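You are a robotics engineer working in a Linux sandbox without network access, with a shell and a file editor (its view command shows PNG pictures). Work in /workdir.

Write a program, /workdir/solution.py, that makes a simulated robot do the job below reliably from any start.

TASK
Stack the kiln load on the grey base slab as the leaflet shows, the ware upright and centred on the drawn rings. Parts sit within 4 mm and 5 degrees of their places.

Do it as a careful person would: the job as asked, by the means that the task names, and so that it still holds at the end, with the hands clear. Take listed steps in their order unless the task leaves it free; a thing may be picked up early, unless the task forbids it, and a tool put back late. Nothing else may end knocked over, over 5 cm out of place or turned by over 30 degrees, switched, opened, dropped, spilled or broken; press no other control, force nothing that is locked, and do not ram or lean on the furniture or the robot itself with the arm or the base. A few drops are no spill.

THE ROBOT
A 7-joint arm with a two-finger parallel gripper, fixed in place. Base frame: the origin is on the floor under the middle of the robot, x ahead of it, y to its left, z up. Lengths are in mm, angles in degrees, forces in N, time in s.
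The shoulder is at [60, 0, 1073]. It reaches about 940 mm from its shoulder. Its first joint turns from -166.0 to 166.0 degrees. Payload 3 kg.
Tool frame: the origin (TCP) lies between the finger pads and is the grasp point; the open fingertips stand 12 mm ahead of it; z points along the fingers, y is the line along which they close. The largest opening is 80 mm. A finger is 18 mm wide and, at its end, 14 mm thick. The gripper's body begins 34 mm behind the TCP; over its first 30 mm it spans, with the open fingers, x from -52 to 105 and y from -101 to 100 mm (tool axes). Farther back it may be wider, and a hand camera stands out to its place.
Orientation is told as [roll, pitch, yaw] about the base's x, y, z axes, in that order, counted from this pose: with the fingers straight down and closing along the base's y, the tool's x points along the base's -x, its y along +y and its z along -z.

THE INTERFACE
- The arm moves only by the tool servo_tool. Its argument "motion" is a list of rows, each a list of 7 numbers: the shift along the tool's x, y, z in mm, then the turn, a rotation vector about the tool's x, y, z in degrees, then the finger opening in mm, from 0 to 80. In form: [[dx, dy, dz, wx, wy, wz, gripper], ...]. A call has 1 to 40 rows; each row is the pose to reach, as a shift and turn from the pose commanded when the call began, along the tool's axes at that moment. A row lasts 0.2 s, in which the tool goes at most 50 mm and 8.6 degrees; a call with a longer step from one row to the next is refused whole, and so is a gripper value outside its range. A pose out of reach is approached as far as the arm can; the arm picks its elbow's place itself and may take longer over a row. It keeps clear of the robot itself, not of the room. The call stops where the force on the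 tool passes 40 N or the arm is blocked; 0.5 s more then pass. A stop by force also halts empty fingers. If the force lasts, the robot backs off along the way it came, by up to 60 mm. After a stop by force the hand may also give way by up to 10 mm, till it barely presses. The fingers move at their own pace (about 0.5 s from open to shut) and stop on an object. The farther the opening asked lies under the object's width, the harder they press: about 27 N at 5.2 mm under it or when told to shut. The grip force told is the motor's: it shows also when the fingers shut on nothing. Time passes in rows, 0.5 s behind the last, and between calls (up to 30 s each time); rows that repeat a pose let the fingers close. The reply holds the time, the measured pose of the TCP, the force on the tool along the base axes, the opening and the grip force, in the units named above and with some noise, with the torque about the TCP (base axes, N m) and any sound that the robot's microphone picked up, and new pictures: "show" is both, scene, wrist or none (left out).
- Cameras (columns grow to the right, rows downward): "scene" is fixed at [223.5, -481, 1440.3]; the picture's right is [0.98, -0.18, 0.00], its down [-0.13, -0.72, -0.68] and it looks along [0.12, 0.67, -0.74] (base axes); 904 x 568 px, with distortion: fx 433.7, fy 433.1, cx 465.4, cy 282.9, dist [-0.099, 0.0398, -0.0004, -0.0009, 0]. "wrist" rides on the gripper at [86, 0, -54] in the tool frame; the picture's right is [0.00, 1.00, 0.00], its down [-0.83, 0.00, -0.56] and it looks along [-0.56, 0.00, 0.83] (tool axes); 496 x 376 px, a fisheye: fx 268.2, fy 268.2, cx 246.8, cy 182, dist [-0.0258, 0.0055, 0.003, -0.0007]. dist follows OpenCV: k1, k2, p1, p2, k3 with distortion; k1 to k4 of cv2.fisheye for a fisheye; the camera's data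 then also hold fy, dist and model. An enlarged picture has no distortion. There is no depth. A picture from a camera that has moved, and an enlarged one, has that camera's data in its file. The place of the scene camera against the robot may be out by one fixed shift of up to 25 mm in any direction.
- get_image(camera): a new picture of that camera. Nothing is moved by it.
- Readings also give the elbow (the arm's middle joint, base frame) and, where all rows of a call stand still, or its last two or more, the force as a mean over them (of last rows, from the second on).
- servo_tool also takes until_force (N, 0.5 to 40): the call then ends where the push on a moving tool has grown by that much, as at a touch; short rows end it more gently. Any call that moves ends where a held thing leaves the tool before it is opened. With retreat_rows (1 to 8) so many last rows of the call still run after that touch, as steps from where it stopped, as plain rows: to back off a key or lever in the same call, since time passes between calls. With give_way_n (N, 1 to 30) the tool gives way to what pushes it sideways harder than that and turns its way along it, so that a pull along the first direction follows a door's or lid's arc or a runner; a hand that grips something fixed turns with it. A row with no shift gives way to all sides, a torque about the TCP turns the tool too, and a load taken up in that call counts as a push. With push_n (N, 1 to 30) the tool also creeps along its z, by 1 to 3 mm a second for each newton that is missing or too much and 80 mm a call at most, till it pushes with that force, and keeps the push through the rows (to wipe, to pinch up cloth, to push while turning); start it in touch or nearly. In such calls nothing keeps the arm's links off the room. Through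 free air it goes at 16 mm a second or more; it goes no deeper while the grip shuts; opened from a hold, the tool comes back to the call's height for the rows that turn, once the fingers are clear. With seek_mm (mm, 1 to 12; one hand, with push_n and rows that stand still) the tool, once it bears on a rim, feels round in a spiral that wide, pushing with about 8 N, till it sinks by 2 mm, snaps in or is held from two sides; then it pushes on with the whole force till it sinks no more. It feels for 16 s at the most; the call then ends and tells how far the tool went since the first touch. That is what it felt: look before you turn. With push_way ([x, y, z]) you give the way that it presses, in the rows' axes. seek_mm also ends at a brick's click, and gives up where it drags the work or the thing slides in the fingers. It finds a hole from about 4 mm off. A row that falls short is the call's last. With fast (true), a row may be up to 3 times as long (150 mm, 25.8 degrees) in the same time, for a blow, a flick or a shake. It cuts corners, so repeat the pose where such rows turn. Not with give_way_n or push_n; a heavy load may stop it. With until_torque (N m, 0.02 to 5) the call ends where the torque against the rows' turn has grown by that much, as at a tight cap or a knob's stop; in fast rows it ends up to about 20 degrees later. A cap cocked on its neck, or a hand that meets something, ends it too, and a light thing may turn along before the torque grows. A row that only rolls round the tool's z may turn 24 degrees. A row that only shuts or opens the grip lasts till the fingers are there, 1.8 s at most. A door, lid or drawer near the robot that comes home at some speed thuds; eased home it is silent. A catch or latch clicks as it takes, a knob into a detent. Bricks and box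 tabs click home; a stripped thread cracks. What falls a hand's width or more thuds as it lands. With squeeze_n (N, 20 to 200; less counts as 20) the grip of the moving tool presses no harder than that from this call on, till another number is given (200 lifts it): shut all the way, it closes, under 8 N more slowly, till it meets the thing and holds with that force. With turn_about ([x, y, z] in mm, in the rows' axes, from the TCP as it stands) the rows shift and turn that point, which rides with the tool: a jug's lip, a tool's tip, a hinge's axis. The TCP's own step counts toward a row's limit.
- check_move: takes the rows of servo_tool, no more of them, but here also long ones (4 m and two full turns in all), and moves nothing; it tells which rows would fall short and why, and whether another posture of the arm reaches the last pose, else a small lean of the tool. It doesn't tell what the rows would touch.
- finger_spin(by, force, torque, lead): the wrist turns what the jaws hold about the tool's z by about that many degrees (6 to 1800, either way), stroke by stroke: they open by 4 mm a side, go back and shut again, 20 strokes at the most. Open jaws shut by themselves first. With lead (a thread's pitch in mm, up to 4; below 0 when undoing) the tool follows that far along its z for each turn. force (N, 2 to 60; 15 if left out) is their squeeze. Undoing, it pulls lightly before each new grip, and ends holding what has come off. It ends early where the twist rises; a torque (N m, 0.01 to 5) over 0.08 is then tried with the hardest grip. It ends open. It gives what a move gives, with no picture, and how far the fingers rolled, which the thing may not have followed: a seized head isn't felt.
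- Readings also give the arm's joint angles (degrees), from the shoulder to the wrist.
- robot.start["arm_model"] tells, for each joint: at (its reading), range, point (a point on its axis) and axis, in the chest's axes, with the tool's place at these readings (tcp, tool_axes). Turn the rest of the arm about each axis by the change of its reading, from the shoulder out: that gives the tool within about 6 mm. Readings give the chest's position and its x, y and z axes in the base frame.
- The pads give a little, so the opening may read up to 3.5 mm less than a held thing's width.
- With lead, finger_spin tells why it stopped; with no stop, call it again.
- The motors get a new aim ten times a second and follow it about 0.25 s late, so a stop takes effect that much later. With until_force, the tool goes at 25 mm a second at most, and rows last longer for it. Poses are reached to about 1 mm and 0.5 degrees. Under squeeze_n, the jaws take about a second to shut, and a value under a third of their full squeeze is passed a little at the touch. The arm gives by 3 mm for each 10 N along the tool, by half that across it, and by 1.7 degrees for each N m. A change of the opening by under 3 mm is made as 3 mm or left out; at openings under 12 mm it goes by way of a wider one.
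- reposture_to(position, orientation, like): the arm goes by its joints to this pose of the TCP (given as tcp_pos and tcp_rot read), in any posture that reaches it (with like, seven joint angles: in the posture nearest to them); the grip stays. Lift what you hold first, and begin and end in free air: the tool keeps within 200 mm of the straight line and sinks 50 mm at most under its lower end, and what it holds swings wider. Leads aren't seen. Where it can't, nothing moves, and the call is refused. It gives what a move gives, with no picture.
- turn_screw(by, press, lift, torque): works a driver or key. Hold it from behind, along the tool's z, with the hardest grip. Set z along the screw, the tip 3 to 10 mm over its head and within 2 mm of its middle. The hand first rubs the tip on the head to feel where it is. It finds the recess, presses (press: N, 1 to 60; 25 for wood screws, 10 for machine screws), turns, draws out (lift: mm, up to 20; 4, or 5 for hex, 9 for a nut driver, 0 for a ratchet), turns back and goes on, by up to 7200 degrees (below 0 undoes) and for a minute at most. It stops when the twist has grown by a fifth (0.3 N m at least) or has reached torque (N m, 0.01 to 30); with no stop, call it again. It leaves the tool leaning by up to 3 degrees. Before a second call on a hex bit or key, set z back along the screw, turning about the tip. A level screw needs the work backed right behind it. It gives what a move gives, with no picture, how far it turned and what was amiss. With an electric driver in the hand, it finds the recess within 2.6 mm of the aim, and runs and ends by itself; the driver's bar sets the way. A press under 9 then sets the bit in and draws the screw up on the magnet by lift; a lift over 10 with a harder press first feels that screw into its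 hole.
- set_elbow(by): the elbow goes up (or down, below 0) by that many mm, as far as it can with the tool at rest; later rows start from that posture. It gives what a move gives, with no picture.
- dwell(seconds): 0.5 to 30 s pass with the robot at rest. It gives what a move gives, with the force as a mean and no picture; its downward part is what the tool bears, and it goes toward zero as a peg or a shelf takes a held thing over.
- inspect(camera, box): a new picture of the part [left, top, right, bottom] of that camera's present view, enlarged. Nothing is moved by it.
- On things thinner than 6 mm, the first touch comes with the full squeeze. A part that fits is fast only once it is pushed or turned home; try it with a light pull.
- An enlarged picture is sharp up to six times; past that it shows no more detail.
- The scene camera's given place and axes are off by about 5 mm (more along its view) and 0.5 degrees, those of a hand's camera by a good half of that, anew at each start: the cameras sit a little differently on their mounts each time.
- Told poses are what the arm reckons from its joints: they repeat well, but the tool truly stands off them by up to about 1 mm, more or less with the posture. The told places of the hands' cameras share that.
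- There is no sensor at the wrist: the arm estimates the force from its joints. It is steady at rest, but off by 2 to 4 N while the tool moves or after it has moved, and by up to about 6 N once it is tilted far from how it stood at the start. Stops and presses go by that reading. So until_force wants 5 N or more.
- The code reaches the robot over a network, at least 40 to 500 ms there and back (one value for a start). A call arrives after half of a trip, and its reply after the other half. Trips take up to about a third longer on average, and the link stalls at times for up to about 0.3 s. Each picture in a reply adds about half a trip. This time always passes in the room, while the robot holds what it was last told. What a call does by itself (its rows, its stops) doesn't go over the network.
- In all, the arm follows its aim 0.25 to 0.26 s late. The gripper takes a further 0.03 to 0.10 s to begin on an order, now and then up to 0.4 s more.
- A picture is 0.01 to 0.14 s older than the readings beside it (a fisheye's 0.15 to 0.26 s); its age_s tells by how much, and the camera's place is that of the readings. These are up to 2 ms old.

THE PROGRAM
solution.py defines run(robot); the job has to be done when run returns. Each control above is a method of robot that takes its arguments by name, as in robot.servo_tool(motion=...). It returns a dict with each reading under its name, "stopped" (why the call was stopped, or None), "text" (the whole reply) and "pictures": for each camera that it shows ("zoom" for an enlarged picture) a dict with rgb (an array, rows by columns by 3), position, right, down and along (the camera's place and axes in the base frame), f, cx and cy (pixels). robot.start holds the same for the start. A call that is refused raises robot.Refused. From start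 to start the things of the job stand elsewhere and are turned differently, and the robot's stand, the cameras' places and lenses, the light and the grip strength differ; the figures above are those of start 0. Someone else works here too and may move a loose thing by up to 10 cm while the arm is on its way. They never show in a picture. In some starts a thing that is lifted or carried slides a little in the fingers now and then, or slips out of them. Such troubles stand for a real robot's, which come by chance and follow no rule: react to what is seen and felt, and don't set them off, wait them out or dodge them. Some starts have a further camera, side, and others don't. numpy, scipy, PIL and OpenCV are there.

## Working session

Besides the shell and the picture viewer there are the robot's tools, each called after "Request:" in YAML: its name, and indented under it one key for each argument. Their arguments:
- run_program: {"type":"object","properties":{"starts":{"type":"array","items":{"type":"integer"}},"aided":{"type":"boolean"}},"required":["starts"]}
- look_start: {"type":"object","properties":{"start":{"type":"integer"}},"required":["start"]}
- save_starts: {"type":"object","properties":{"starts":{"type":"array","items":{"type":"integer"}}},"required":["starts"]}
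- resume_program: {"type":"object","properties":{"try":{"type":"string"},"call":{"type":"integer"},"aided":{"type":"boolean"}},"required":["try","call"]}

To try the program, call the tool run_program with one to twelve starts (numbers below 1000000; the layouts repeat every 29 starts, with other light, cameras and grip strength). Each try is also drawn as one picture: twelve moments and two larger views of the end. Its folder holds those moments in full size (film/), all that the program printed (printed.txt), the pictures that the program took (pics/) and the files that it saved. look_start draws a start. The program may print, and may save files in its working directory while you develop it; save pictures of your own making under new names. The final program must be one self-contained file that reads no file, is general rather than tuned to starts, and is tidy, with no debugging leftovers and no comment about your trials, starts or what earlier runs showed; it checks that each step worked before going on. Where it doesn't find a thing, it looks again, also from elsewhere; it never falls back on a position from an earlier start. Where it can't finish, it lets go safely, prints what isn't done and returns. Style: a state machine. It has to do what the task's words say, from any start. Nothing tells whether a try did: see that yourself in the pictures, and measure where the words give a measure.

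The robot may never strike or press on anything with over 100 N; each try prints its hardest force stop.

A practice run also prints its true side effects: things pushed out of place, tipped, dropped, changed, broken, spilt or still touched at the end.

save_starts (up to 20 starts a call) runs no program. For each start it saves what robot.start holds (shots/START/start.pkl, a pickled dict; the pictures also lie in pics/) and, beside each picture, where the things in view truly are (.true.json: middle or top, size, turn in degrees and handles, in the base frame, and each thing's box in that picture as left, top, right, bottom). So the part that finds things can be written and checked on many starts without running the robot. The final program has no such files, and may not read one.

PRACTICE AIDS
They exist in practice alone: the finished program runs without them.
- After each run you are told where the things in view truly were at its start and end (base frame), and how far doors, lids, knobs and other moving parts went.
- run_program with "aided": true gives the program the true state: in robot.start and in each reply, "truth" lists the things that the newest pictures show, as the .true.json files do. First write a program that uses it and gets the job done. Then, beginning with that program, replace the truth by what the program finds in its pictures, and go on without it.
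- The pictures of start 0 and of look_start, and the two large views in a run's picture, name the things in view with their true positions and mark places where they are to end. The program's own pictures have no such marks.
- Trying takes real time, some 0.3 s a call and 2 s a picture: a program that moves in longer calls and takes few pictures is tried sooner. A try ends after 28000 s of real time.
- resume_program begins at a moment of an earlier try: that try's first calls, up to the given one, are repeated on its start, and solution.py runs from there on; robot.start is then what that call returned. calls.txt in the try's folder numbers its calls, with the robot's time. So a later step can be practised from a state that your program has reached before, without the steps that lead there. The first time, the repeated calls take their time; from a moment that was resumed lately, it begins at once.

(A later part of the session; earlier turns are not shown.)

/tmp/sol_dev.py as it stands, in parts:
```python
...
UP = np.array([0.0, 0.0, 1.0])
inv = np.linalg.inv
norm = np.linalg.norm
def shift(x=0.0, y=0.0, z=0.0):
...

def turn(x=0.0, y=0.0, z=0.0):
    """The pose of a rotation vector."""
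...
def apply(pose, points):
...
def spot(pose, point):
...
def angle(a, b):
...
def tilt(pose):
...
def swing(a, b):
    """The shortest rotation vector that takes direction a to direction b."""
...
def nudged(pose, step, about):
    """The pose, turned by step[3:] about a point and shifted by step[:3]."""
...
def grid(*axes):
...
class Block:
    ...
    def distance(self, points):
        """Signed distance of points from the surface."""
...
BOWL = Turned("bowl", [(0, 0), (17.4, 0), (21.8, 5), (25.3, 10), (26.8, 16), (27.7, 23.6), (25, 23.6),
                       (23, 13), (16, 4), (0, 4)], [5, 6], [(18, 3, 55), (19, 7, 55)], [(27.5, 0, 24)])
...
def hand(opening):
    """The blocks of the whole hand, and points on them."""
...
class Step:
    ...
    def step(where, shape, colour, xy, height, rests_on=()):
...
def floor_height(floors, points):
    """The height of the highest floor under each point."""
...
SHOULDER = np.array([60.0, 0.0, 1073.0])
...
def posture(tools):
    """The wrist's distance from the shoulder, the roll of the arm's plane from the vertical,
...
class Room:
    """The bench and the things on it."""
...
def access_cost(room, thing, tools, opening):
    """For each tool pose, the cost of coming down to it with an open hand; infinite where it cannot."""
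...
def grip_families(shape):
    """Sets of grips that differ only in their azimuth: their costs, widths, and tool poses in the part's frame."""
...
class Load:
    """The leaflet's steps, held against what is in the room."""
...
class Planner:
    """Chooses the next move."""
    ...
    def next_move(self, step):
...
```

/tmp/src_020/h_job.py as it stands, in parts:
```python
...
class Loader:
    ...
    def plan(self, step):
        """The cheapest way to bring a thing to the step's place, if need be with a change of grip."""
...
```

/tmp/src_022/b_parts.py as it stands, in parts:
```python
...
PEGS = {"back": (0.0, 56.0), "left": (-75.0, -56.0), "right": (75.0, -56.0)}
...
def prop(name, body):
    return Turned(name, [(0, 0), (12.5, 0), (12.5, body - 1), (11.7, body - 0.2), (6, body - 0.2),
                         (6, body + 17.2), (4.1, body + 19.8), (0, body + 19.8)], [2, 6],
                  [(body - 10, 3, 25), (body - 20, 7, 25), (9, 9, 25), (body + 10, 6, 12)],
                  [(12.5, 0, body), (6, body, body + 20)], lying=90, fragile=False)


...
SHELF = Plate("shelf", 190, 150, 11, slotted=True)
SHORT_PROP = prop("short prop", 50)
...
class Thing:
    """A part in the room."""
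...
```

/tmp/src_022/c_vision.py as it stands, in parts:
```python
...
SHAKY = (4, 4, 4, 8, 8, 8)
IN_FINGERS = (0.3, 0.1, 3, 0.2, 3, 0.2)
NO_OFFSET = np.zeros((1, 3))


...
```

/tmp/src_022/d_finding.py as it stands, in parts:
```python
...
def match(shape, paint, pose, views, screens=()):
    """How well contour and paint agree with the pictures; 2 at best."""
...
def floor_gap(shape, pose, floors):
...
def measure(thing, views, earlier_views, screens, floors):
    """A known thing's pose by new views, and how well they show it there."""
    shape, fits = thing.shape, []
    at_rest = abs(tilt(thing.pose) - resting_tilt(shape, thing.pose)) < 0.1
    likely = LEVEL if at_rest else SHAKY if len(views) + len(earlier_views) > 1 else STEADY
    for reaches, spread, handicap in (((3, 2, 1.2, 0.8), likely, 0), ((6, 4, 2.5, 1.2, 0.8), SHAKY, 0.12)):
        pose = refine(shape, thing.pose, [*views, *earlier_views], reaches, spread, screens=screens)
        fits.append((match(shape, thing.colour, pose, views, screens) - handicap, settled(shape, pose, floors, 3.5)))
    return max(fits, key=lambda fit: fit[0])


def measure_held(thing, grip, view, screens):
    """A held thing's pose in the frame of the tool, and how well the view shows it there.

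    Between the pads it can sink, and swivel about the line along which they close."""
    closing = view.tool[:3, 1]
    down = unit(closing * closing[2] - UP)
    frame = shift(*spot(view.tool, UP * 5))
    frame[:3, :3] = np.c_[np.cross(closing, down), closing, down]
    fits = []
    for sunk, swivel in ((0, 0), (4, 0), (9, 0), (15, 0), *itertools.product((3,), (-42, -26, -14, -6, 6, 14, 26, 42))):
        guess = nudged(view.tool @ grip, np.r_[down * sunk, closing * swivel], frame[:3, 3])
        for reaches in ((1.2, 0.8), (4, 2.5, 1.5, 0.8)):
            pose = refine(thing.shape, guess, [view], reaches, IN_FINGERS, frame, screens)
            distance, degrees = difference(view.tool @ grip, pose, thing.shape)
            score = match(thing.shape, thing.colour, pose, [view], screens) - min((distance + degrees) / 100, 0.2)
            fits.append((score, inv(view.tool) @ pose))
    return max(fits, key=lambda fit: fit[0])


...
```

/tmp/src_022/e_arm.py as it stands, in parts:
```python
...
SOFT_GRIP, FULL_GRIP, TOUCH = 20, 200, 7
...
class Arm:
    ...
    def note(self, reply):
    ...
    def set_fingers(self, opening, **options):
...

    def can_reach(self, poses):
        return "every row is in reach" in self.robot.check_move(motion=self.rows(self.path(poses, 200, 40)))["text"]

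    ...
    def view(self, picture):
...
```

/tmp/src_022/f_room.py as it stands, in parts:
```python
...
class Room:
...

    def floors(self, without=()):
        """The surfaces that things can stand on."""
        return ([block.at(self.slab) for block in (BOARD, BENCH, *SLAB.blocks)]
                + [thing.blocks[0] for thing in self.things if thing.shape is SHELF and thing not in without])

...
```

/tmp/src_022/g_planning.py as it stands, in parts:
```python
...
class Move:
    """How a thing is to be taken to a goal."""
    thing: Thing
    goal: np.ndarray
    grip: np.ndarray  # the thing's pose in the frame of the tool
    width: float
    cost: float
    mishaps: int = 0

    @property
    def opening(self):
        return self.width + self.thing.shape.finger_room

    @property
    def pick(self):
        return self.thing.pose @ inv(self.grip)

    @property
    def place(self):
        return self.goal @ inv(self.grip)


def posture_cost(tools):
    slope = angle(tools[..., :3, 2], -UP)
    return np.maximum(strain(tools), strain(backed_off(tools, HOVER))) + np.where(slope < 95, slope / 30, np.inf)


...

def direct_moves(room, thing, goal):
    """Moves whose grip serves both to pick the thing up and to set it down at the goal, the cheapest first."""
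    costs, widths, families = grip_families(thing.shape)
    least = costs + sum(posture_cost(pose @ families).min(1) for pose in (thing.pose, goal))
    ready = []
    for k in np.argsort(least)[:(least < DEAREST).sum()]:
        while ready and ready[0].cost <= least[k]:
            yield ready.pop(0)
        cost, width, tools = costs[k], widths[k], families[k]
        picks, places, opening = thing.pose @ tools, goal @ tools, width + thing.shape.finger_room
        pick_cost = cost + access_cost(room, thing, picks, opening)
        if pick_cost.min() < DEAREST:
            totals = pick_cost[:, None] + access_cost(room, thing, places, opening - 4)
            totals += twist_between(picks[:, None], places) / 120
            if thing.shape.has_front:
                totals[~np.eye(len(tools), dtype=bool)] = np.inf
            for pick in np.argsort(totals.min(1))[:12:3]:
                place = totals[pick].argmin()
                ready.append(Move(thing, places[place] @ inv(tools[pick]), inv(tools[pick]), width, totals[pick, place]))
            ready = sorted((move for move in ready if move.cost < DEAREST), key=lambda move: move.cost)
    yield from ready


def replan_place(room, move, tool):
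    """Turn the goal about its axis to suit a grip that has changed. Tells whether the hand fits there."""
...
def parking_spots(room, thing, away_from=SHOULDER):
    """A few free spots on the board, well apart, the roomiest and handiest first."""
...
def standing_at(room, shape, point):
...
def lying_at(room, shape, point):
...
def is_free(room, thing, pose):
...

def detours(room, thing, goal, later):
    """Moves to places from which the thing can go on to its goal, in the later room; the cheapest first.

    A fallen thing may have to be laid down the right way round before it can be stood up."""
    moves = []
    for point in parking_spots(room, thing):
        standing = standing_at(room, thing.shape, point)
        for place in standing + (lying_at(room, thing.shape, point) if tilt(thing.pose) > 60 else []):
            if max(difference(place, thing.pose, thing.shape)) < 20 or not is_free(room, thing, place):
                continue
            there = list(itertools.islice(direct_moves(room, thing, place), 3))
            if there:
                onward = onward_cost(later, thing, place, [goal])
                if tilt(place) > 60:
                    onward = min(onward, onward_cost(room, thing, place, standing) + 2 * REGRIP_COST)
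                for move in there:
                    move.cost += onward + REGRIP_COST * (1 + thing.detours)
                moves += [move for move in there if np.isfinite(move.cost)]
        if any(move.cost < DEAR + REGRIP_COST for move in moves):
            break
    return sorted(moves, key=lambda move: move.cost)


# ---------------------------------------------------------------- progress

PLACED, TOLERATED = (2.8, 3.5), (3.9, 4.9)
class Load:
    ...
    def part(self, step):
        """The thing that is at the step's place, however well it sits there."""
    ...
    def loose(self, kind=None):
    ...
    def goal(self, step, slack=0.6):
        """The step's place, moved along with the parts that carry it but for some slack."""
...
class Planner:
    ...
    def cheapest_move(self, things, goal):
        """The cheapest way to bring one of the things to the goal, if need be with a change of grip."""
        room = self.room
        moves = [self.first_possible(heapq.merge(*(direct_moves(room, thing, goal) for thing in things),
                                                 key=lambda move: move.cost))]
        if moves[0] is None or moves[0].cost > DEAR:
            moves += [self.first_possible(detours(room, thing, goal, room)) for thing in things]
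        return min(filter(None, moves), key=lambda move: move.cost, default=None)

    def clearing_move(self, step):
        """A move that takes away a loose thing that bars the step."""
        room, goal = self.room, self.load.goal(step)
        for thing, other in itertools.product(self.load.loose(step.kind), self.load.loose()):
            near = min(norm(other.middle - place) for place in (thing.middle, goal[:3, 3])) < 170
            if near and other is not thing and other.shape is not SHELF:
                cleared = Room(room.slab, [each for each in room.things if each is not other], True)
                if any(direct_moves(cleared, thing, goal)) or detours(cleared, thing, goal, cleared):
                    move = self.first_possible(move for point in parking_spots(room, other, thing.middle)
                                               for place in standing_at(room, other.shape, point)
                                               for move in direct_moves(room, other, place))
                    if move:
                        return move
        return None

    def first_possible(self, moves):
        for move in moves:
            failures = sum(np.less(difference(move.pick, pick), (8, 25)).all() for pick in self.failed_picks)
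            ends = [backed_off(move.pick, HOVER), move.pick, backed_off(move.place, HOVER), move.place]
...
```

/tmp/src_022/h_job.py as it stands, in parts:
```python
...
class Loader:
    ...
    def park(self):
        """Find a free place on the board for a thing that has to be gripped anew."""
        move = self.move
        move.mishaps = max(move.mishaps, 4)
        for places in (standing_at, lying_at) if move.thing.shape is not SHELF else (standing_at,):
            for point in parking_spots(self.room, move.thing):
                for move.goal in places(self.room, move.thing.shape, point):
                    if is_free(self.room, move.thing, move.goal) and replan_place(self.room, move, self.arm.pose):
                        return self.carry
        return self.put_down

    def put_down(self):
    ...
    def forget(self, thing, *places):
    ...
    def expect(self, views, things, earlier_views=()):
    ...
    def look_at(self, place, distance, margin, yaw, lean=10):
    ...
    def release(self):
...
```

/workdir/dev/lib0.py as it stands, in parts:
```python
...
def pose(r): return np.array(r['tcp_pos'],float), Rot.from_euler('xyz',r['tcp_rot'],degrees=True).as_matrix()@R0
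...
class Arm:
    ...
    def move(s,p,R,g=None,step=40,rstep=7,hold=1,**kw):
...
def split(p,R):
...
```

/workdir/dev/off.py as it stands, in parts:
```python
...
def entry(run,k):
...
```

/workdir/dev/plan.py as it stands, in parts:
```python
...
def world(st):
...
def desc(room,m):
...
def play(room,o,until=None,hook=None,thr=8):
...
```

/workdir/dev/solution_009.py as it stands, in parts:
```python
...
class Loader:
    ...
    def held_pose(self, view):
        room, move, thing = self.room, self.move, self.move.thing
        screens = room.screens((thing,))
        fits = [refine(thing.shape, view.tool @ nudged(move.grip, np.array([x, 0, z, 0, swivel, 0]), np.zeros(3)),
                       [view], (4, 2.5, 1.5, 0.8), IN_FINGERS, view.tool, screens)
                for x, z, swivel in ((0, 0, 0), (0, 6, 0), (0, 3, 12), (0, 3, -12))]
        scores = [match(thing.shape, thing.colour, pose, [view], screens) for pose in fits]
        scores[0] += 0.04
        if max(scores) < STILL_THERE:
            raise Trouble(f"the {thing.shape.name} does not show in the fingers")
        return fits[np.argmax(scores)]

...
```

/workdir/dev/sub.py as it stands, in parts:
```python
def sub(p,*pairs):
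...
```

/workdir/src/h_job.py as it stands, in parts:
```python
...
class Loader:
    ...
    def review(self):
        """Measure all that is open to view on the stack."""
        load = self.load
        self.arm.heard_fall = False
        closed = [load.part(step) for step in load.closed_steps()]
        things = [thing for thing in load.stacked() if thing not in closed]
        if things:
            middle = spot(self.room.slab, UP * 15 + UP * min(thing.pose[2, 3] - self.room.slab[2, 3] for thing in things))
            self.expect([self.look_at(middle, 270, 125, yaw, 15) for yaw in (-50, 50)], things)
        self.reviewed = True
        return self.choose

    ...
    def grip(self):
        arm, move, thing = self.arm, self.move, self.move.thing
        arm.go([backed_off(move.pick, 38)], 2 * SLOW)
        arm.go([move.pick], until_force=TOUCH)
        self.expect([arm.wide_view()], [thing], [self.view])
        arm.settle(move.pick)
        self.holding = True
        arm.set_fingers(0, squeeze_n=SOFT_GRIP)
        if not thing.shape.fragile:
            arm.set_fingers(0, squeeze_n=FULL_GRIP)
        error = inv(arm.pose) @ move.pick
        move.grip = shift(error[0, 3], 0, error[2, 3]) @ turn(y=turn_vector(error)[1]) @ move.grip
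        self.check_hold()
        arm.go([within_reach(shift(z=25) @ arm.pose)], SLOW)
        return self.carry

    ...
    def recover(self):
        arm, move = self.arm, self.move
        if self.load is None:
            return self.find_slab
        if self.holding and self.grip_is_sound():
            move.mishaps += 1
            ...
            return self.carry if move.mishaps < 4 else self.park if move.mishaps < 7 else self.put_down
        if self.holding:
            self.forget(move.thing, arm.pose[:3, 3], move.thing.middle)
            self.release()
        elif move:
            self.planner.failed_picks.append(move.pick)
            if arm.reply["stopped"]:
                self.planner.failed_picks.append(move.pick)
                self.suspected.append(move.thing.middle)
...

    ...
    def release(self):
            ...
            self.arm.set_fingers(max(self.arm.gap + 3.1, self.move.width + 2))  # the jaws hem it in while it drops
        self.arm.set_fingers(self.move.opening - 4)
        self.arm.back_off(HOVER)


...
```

View /workdir/pics/v.png

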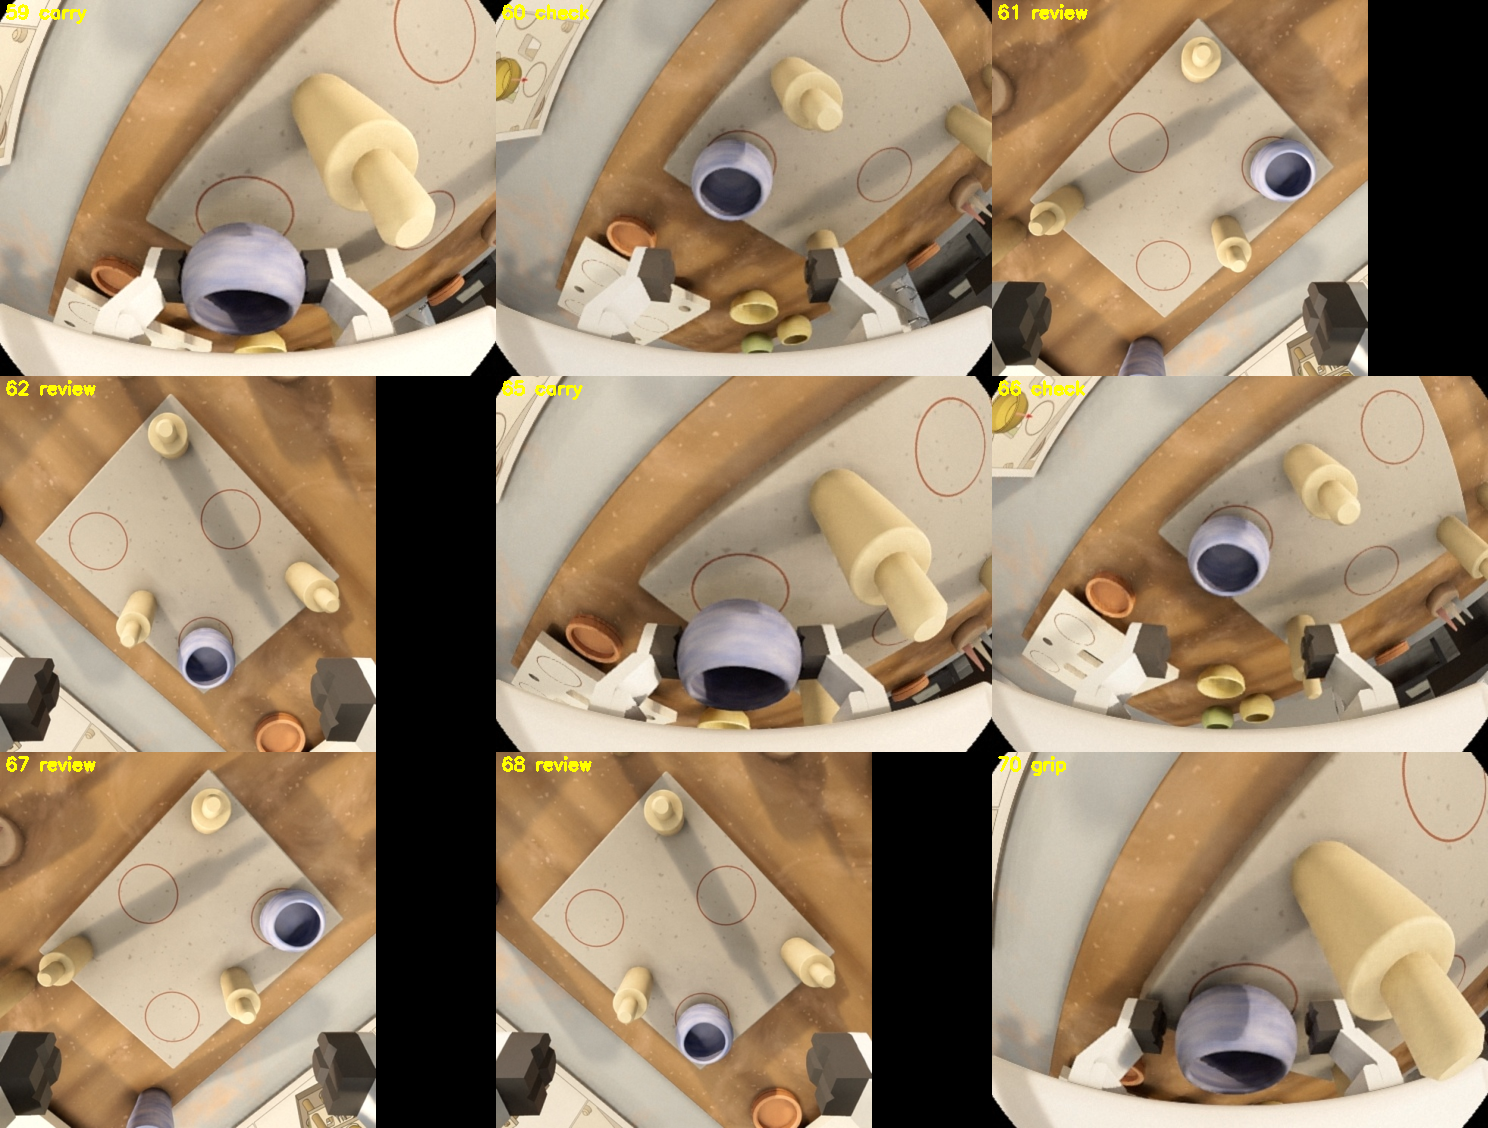

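```bash
cd /workdir && cat dev/sub.py && cat > /tmp/e1.py <<'EOF'
exec(open('dev/sub.py').read())
sub('src/e_arm.py',
('''    def can_reach(self, poses):''','''    def shut_fingers(self, width):
        """Close on a thing softly and in small steps, so that one finger neither strikes nor jams it."""
        steps = [*np.arange(self.opening, width - 3, -3.1)[1:], 0]
        self.opening = 0.0
        self.note(self.robot.servo_tool(motion=[[0] * 6 + [float(step)] for step in steps], squeeze_n=SOFT_GRIP))

    def can_reach(self, poses):'''))
sub('src/b_parts.py',('(body + 10, 6, 12)','(body + 13.5, 6, 12)'))
sub('src/c_vision.py',('''IN_FINGERS = (0.3, 0.1, 3, 0.2, 3, 0.2)
''','''IN_FINGERS = (0.3, 0.1, 3, 0.2, 3, 0.2)
SLID_ASIDE = (3, 0.1, 3, 0.2, 3, 0.2)
'''))
sub('src/d_finding.py',
('''    for reaches, spread, handicap in (((3, 2, 1.2, 0.8), likely, 0), ((6, 4, 2.5, 1.2, 0.8), SHAKY, 0.12)):
''','''    near, far = (3, 2, 1.2, 0.8), (6, 4, 2.5, 1.2, 0.8)
    for reaches, spread, handicap in ((near, likely, 0), (far, likely, 0.04), (far, SHAKY, 0.12)):
'''),
('''    Between the pads it can sink, and swivel about the line along which they close."""''',
 '''    Between the pads it can sink, swivel about the line along which they close, and less likely slide aside."""'''),
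('''    for sunk, swivel in ((0, 0), (4, 0), (9, 0), (15, 0), *itertools.product((3,), (-42, -26, -14, -6, 6, 14, 26, 42))):
        guess = nudged(view.tool @ grip, np.r_[down * sunk, closing * swivel], frame[:3, 3])
''','''    for aside, sunk, swivel in np.vstack([grid([0], [0, 4, 9, 15], [0]), grid([-10, -5, 5, 10], [0, 6], [0]),
                                          grid([0], [3], [-42, -26, -14, -6, 6, 14, 26, 42])]):
        guess = nudged(view.tool @ grip, np.r_[frame[:3, :3] @ [aside, 0, sunk], closing * swivel], frame[:3, 3])
'''),
('''reaches, IN_FINGERS, frame, screens)''','''reaches, SLID_ASIDE if aside else IN_FINGERS, frame, screens)'''),
('''            score = match(thing.shape, thing.colour, pose, [view], screens) - min((distance + degrees) / 100, 0.2)
            fits.append((score, inv(view.tool) @ pose))''',
'''            handicap = min((distance + degrees) / 100, 0.2) + (0.14 if aside else 0)
            fits.append((match(thing.shape, thing.colour, pose, [view], screens) - handicap, inv(view.tool) @ pose))'''))
sub('src/g_planning.py',
('''    cost: float
    mishaps: int = 0
''','''    cost: float
    askew: float  # how far the fingers turn a lying thing on the spot as they shut
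    mishaps: int = 0
'''),
('''        return self.width + self.thing.shape.finger_room

''','''        return opening_for(self.thing, self.width, self.askew)

'''),
('''        return self.thing.pose @ inv(self.grip)
''','''        return slewed(self.thing.pose @ inv(self.grip), self.askew)
'''),
('''def posture_cost(tools):''','''def opening_for(thing, width, askew):
    return min(width + thing.shape.finger_room + abs(askew) / 2, 80)


def slewed(tools, degrees):
    """The tools, turned about the vertical through their TCPs."""
    turned = turn(z=degrees) @ tools
    turned[..., 3] = tools[..., 3]
    return turned


def posture_cost(tools):'''),
('''def direct_moves(room, thing, goal):''','''def direct_moves(room, thing, goal, askew=0):'''),
('''    least = costs + sum(posture_cost(pose @ families).min(1) for pose in (thing.pose, goal))
''','''    least = costs + sum(posture_cost(tools).min(1) for tools in (slewed(thing.pose @ families, askew), goal @ families))
'''),
('''        picks, places, opening = thing.pose @ tools, goal @ tools, width + thing.shape.finger_room
''','''        picks, places, opening = slewed(thing.pose @ tools, askew), goal @ tools, opening_for(thing, width, askew)
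'''),
('''                place = totals[pick].argmin()
                ready.append(Move(thing, places[place] @ inv(tools[pick]), inv(tools[pick]), width, totals[pick, place]))
''','''                place, grip = totals[pick].argmin(), inv(tools[pick])
                ready.append(Move(thing, places[place] @ grip, grip, width, totals[pick, place], askew))
'''),
('''def detours(room, thing, goal, later):''','''def detours(room, thing, goal, later, askew=0):'''),
('''direct_moves(room, thing, place), 3))''','''direct_moves(room, thing, place, askew), 3))'''),
('''            moves += [self.first_possible(detours(room, thing, goal, room)) for thing in things]
''','''            moves += [self.first_possible(detours(room, thing, goal, room)) for thing in things]
        for askew, thing in itertools.product((20, -20, 35, -35), things):
            if not any(moves) and tilt(thing.pose) > 60:
                moves.append(self.first_possible(detours(room, thing, goal, room, askew)))
'''))
sub('src/h_job.py',
('''        arm.set_fingers(0, squeeze_n=SOFT_GRIP)
        if not thing.shape.fragile:
            arm.set_fingers(0, squeeze_n=FULL_GRIP)
''','''        arm.shut_fingers(move.width)
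        arm.set_fingers(0, squeeze_n=SOFT_GRIP if thing.shape.fragile else FULL_GRIP)
'''),
('''        if self.holding:
            self.forget(move.thing, arm.pose[:3, 3], move.thing.middle)
            self.release()
        elif move:
            self.planner.failed_picks.append(move.pick)
            if arm.reply["stopped"]:''','''        if move:
            self.planner.failed_picks.append(move.pick)
        if self.holding:
            self.forget(move.thing, arm.pose[:3, 3], move.thing.middle)
            self.release()
        elif move:
            if arm.reply["stopped"]:'''),
('''        self.arm.set_fingers(self.move.opening - 4)
''','''        self.arm.set_fingers(max(self.arm.gap + 3.1, self.move.opening - 4))
'''),
('''        if things:
            middle = spot(self.room.slab, UP * 15 + UP * min(thing.pose[2, 3] - self.room.slab[2, 3] for thing in things))
            self.expect([self.look_at(middle, 270, 125, yaw, 15) for yaw in (-50, 50)], things)
''','''        props = {thing: thing.middle for thing in things if not thing.shape.fragile and thing.shape is not SHELF}
        if things:
            middle = np.array([*room.slab[:2, 3], 15 + min(thing.pose[2, 3] for thing in things)])
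            self.expect([self.look_at(middle, 270, 125, yaw, 15) for yaw in (-50, 50)], things)
        if len(props) >= len(PEGS):
            room.follow_board(np.median([thing.middle - before for thing, before in props.items()], 0), things)
'''),
('''        """Measure all that is open to view on the stack."""
        load = self.load
''','''        """Measure all that is open to view on the stack. Its props tell whether the board has been pushed."""
        room, load = self.room, self.load
'''))
sub('src/f_room.py',
('''    def floors(self, without=()):''','''    def follow_board(self, drift, measured):
        """Move the slab along with the board, and the things that have not just been measured."""
        if norm(drift[:2]) > 1.5:
            self.slab = shift(*drift[:2]) @ self.slab
            for thing in self.things:
                if thing not in measured:
                    thing.pose = shift(*drift[:2]) @ thing.pose

    def floors(self, without=()):'''))
EOF
python3 /tmp/e1.py && dev/build.sh && cat > dev/t7.py <<'EOF'
exec(open('/workdir/dev/plan.py').read().split("if __name__")[0])
e,v,room=entry('022_start74',26)
def lying(room,x,y,az,z=None,shape=SHORT_PROP):
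    p=room.slab@shift(x,y,0)@turn(z=az)@turn(y=90)@shift(*-shape.middle)
    p[2,3]-=floor_gap(shape,p,room.floors()); return p
t=Thing(SHORT_PROP,'buff',lying(room,-470,-56,183)); room.things.append(t)
o=[]; play(room,o,until=lambda load: load.part(load.steps[2])); print('\n'.join(o))
EOF
OMP_NUM_THREADS=1 python3 dev/t7.py
```

```text
def sub(p,*pairs):
    s=open(p).read()
    for a,b in pairs:
        assert s.count(a)==1,(p,a,s.count(a))
        s=s.replace(a,b)
    open(p,'w').write(s)
1874 solution.py
NO WAY right short prop
```

```bash
cd /workdir && cat > dev/t7b.py <<'EOF'
exec(open('/workdir/dev/t7.py').read().split("o=[]; play")[0])
costs,widths,fam=grip_families(SHORT_PROP)
fl=room.floors()
for askew in (20,-20,35,-35,-50):
  print('askew',askew)
  n=0
  for c,w,tools in zip(costs,widths,fam):
    picks=slewed(t.pose@tools,askew); op=opening_for(t,w,askew)
    pc=posture_cost(picks); ac=access_cost(room,t,picks,op)
    for k in np.where(np.isfinite(pc))[0]:
        T=picks[k]
        if abs(T[2,1])>0.05: continue
        blocks,skin=hand(round(op)); P=apply(T,skin)
        names=['board','bench','slab','shelfR','shelfL']
        d=[f"{n}:{f.distance(P).min():.1f}@{skin[f.distance(P).argmin()].round().astype(int).tolist()}" for n,f in zip(names,fl) if f.distance(P).min()<4]
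        if np.isfinite(ac[k]) or (askew==-35 and w==25): print(f"  c{c:.1f} lean{angle(tools[0,:3,2],-UP):.0f} h{tools[0,2,3]:.0f} az{k*10} pc{pc[k]:.1f} ac{ac[k]:.1f} st{posture(T)[0]:.0f} tw{posture(T)[3]:.0f}",d)
EOF
OMP_NUM_THREADS=1 python3 dev/t7b.py | head -70
```

```text
askew 20
askew -20
askew 35
askew -35
  c3.0 lean120 h38 az180 pc5.3 acinf st715 tw-187 ['bench:0.3@[-9, 42, 12]', 'shelfL:-5.4@[-21, 79, -34]']
  c3.0 lean120 h38 az0 pc4.2 acinf st715 tw-7 ['board:-1.8@[110, 16, -48]', 'bench:0.3@[9, -42, 12]', 'shelfL:-5.4@[21, -79, -34]']
  c3.5 lean120 h27 az180 pc4.1 acinf st706 tw-188 ['bench:3.8@[-9, 42, 12]', 'shelfL:-2.2@[-21, 102, -34]']
  c3.5 lean120 h26 az0 pc2.9 acinf st706 tw-8 ['board:-5.2@[110, 16, -48]', 'bench:3.8@[9, -42, 12]', 'shelfL:-2.2@[21, -102, -34]']
  c3.9 lean135 h25 az180 pc3.4 acinf st693 tw-192 ['board:-0.8@[-53, 17, -44]', 'bench:2.7@[-9, 42, 12]', 'shelfL:-5.4@[-10, 55, -34]']
  c3.9 lean135 h25 az0 pc1.9 acinf st693 tw-12 ['board:-3.4@[110, 16, -90]', 'bench:-13.7@[110, 16, -48]', 'shelfL:-5.4@[10, -55, -34]']
  c4.2 lean150 h24 az0 pc5.2 acinf st700 tw-30 ['board:0.7@[80, 9, -105]', 'bench:-18.2@[80, -9, -70]', 'shelfL:-4.8@[9, -103, -50]']
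  c3.8 lean110 h6 az180 pc4.1 acinf st708 tw-188 ['board:-5.0@[-9, 42, 12]', 'shelfL:-3.5@[-10, 55, -20]']
  c3.8 lean110 h6 az0 pc2.9 acinf st708 tw-8 ['board:-5.0@[9, -42, 12]', 'shelfL:-3.5@[10, -55, -20]']
  c4.0 lean120 h5 az180 pc2.3 acinf st689 tw-189 ['board:-4.2@[-9, 42, 12]', 'shelfL:-3.9@[-10, 49, -20]']
  c4.0 lean120 h5 az0 pc1.0 acinf st689 tw-9 ['board:-5.0@[110, -16, -48]', 'shelfL:-3.9@[10, -49, -20]']
  c4.4 lean135 h3 az180 pc3.6 acinf st676 tw-195 ['board:-3.6@[-9, 42, 6]', 'shelfL:-4.2@[-10, 55, -34]']
  c4.4 lean135 h3 az0 pc1.9 acinf st676 tw-15 ['board:-4.8@[110, 16, -90]', 'bench:-15.1@[110, 16, -48]', 'shelfL:-4.2@[10, -55, -34]']
  c4.8 lean150 h1 az0 pc4.6 acinf st683 tw-35 ['board:-5.4@[9, -42, 6]', 'bench:-18.7@[72, 16, -48]', 'shelfL:-5.3@[0, -102, -34]']
askew -50
```

```bash
cd /workdir && cat > /tmp/e2.py <<'EOF'
exec(open('dev/sub.py').read())
sub('src/g_planning.py',
('''        for askew, thing in itertools.product((20, -20, 35, -35), things):
            if not any(moves) and tilt(thing.pose) > 60:
                moves.append(self.first_possible(detours(room, thing, goal, room, askew)))
''','''        if not any(moves):
            moves += [self.first_possible(askew_detours(room, thing, goal)) for thing in things]
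'''),
('''# ---------------------------------------------------------------- progress
''','''def askew_detours(room, thing, goal):
    """Detours for a lying thing that the fingers cannot meet squarely."""
    for askew in (20, -20, 35, -35) if tilt(thing.pose) > 60 else ():
        yield from detours(room, thing, goal, room, askew)


# ---------------------------------------------------------------- progress
'''),
('''        for thing, other in itertools.product(self.load.loose(step.kind), self.load.loose()):
            near = min(norm(other.middle - place) for place in (thing.middle, goal[:3, 3])) < 170
            if near and other is not thing and other.shape is not SHELF:
                cleared = Room(room.slab, [each for each in room.things if each is not other], True)
                if any(direct_moves(cleared, thing, goal)) or detours(cleared, thing, goal, cleared):
                    move = self.first_possible(move for point in parking_spots(room, other, thing.middle)
                                               for place in standing_at(room, other.shape, point)
                                               for move in direct_moves(room, other, place))
                    if move:
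                        return move
        return None
''','''        others = sorted(self.load.loose(), key=lambda other: other.shape is SHELF)
        for other, thing in itertools.product(others, self.load.loose(step.kind)):
            gap = min(other.blocks[0].distance(place) for place in (thing.middle, goal[:3, 3]))
            if gap < 150 and other is not thing:
                cleared = Room(room.slab, [each for each in room.things if each is not other], True)
                if (any(direct_moves(cleared, thing, goal)) or detours(cleared, thing, goal, cleared)
                        or any(askew_detours(cleared, thing, goal))):
                    move = self.first_possible(move for place in self.free_places(other, thing.middle)
                                               for move in direct_moves(room, other, place))
                    if move:
                        return move
        return None

    def free_places(self, thing, away_from=SHOULDER):
        """Places at which a thing can be set aside upright. A shelf can also lie on the other."""
        room = self.room
        return ([shift(z=SHELF.thickness) @ other.pose for other in self.load.loose(thing.kind)
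                 if other is not thing and other.shape is SHELF]
                + [place for point in parking_spots(room, thing, away_from)
                   for place in standing_at(room, thing.shape, point) if is_free(room, thing, place)])
'''))
sub('src/h_job.py',
('''        move = self.move
        move.mishaps = max(move.mishaps, 4)
        for places in (standing_at, lying_at) if move.thing.shape is not SHELF else (standing_at,):
            for point in parking_spots(self.room, move.thing):
                for move.goal in places(self.room, move.thing.shape, point):
                    if is_free(self.room, move.thing, move.goal) and replan_place(self.room, move, self.arm.pose):
                        return self.carry
        return self.put_down
''','''        room, move, thing = self.room, self.move, self.move.thing
        move.mishaps = max(move.mishaps, 4)
        lying = [place for point in parking_spots(room, thing) if thing.shape is not SHELF
                 for place in lying_at(room, thing.shape, point) if is_free(room, thing, place)]
        for move.goal in self.planner.free_places(thing) + lying:
            if replan_place(room, move, self.arm.pose):
                return self.carry
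        return self.put_down
'''))
EOF
python3 /tmp/e2.py && dev/build.sh && sed -i 's/until=lambda load: load.part(load.steps\[2\])/until=None/' dev/t7.py && OMP_NUM_THREADS=1 python3 dev/t7.py
```

```text
1888 solution.py
* shelf [-315.   30.    6.] t0 -> [315.  29.  16.] z[ 0. -0.  1.] c9.7 w54 lean0 slope0/0 209s
* short prop [-435.  -54.  -21.] t90 -> [-275.  -80.  -10.] z[-0.7 -0.7  0. ] c25.2 w25 lean110 slope22/20 52s
  short prop [-275.  -80.  -10.] t90 -> [ 75. -56.   0.] z[0. 0. 1.] c8.9 w25 lean45 slope45/45 1s
```

```bash
cd /workdir && cat > dev/mc.py <<'EOF'
exec(open('/workdir/dev/plan.py').read().split("if __name__")[0])
rng=np.random.default_rng(int(sys.argv[1])); T0=time.time(); n=bad=0
while time.time()-T0<float(sys.argv[2]):
    st=int(rng.integers(29)); room=world(st); load=Load(room)
    load.steps=[s for s in load.steps if s.shape is not BOWL or any(t.shape is BOWL for t in room.things)]
    k=int(rng.integers(len(load.steps))); step=load.steps[k]
    for s in load.steps[:k]:
        c=load.loose(s.kind); c[int(rng.integers(len(c)))].pose=load.place(s)
    c=load.loose(step.kind); t=c[int(rng.integers(len(c)))]
    if t.shape is SHELF: continue
    for o in c:
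        if o is not t: room.things.remove(o)
    old=t.pose; a=rng.uniform(0,360); d=rng.uniform(40,100)
    p=nudged(old,np.r_[turn(z=a)[:3,0]*d,0,0,rng.uniform(-25,25)],t.middle)
    if tilt(p)<60: p=nudged(p,np.r_[0,0,0,swing(p[:3,2],UP)],spot(p,t.shape.middle))
    fl=room.floors(); hull=apply(p,t.shape.skin); h=floor_height(fl,hull)
    loc=apply(inv(room.slab),hull)
    if np.ptp(h)>0 or h.max()>room.slab[2,3]-10 or loc[:,1].min()<-258 or loc[:,1].max()>125 or loc[:,0].max()>420: continue
    p[2,3]-=floor_gap(t.shape,p,fl)
    if min(b.distance(apply(p,t.shape.skin)).min() for o in room.things if o is not t for b in o.blocks)<5: continue
    t.pose=p; pl=Planner(load,lambda e:True); n+=1; t0=time.time(); o=[]
    for _ in range(6):
        if load.part(step): break
        m=pl.next_move(step)
        if m is None: o.append('NO WAY'); break
        o.append(desc(room,m)); m.thing.pose=m.goal; m.thing.detours+=1
    else: o.append('LOOP')
    if o[-1] in('NO WAY','LOOP'): bad+=1
    if len(o)>1 or o[-1]=='NO WAY': print(f'[{n} bad {bad}] layout',st,step.name,(inv(room.slab)@p)[:3,3].round(),f't{tilt(p):.0f} {time.time()-t0:.0f}s','\n      '+'\n      '.join(o),flush=True)
print('done',n,bad)
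EOF
(OMP_NUM_THREADS=1 nohup python3 dev/mc.py 1 3000 > /tmp/mc1.txt 2>&1 &) ; sleep 20; cat /tmp/mc1.txt; rm -rf /tmp/src_026; cp -r src /tmp/src_026
```

```text
(no output)
```

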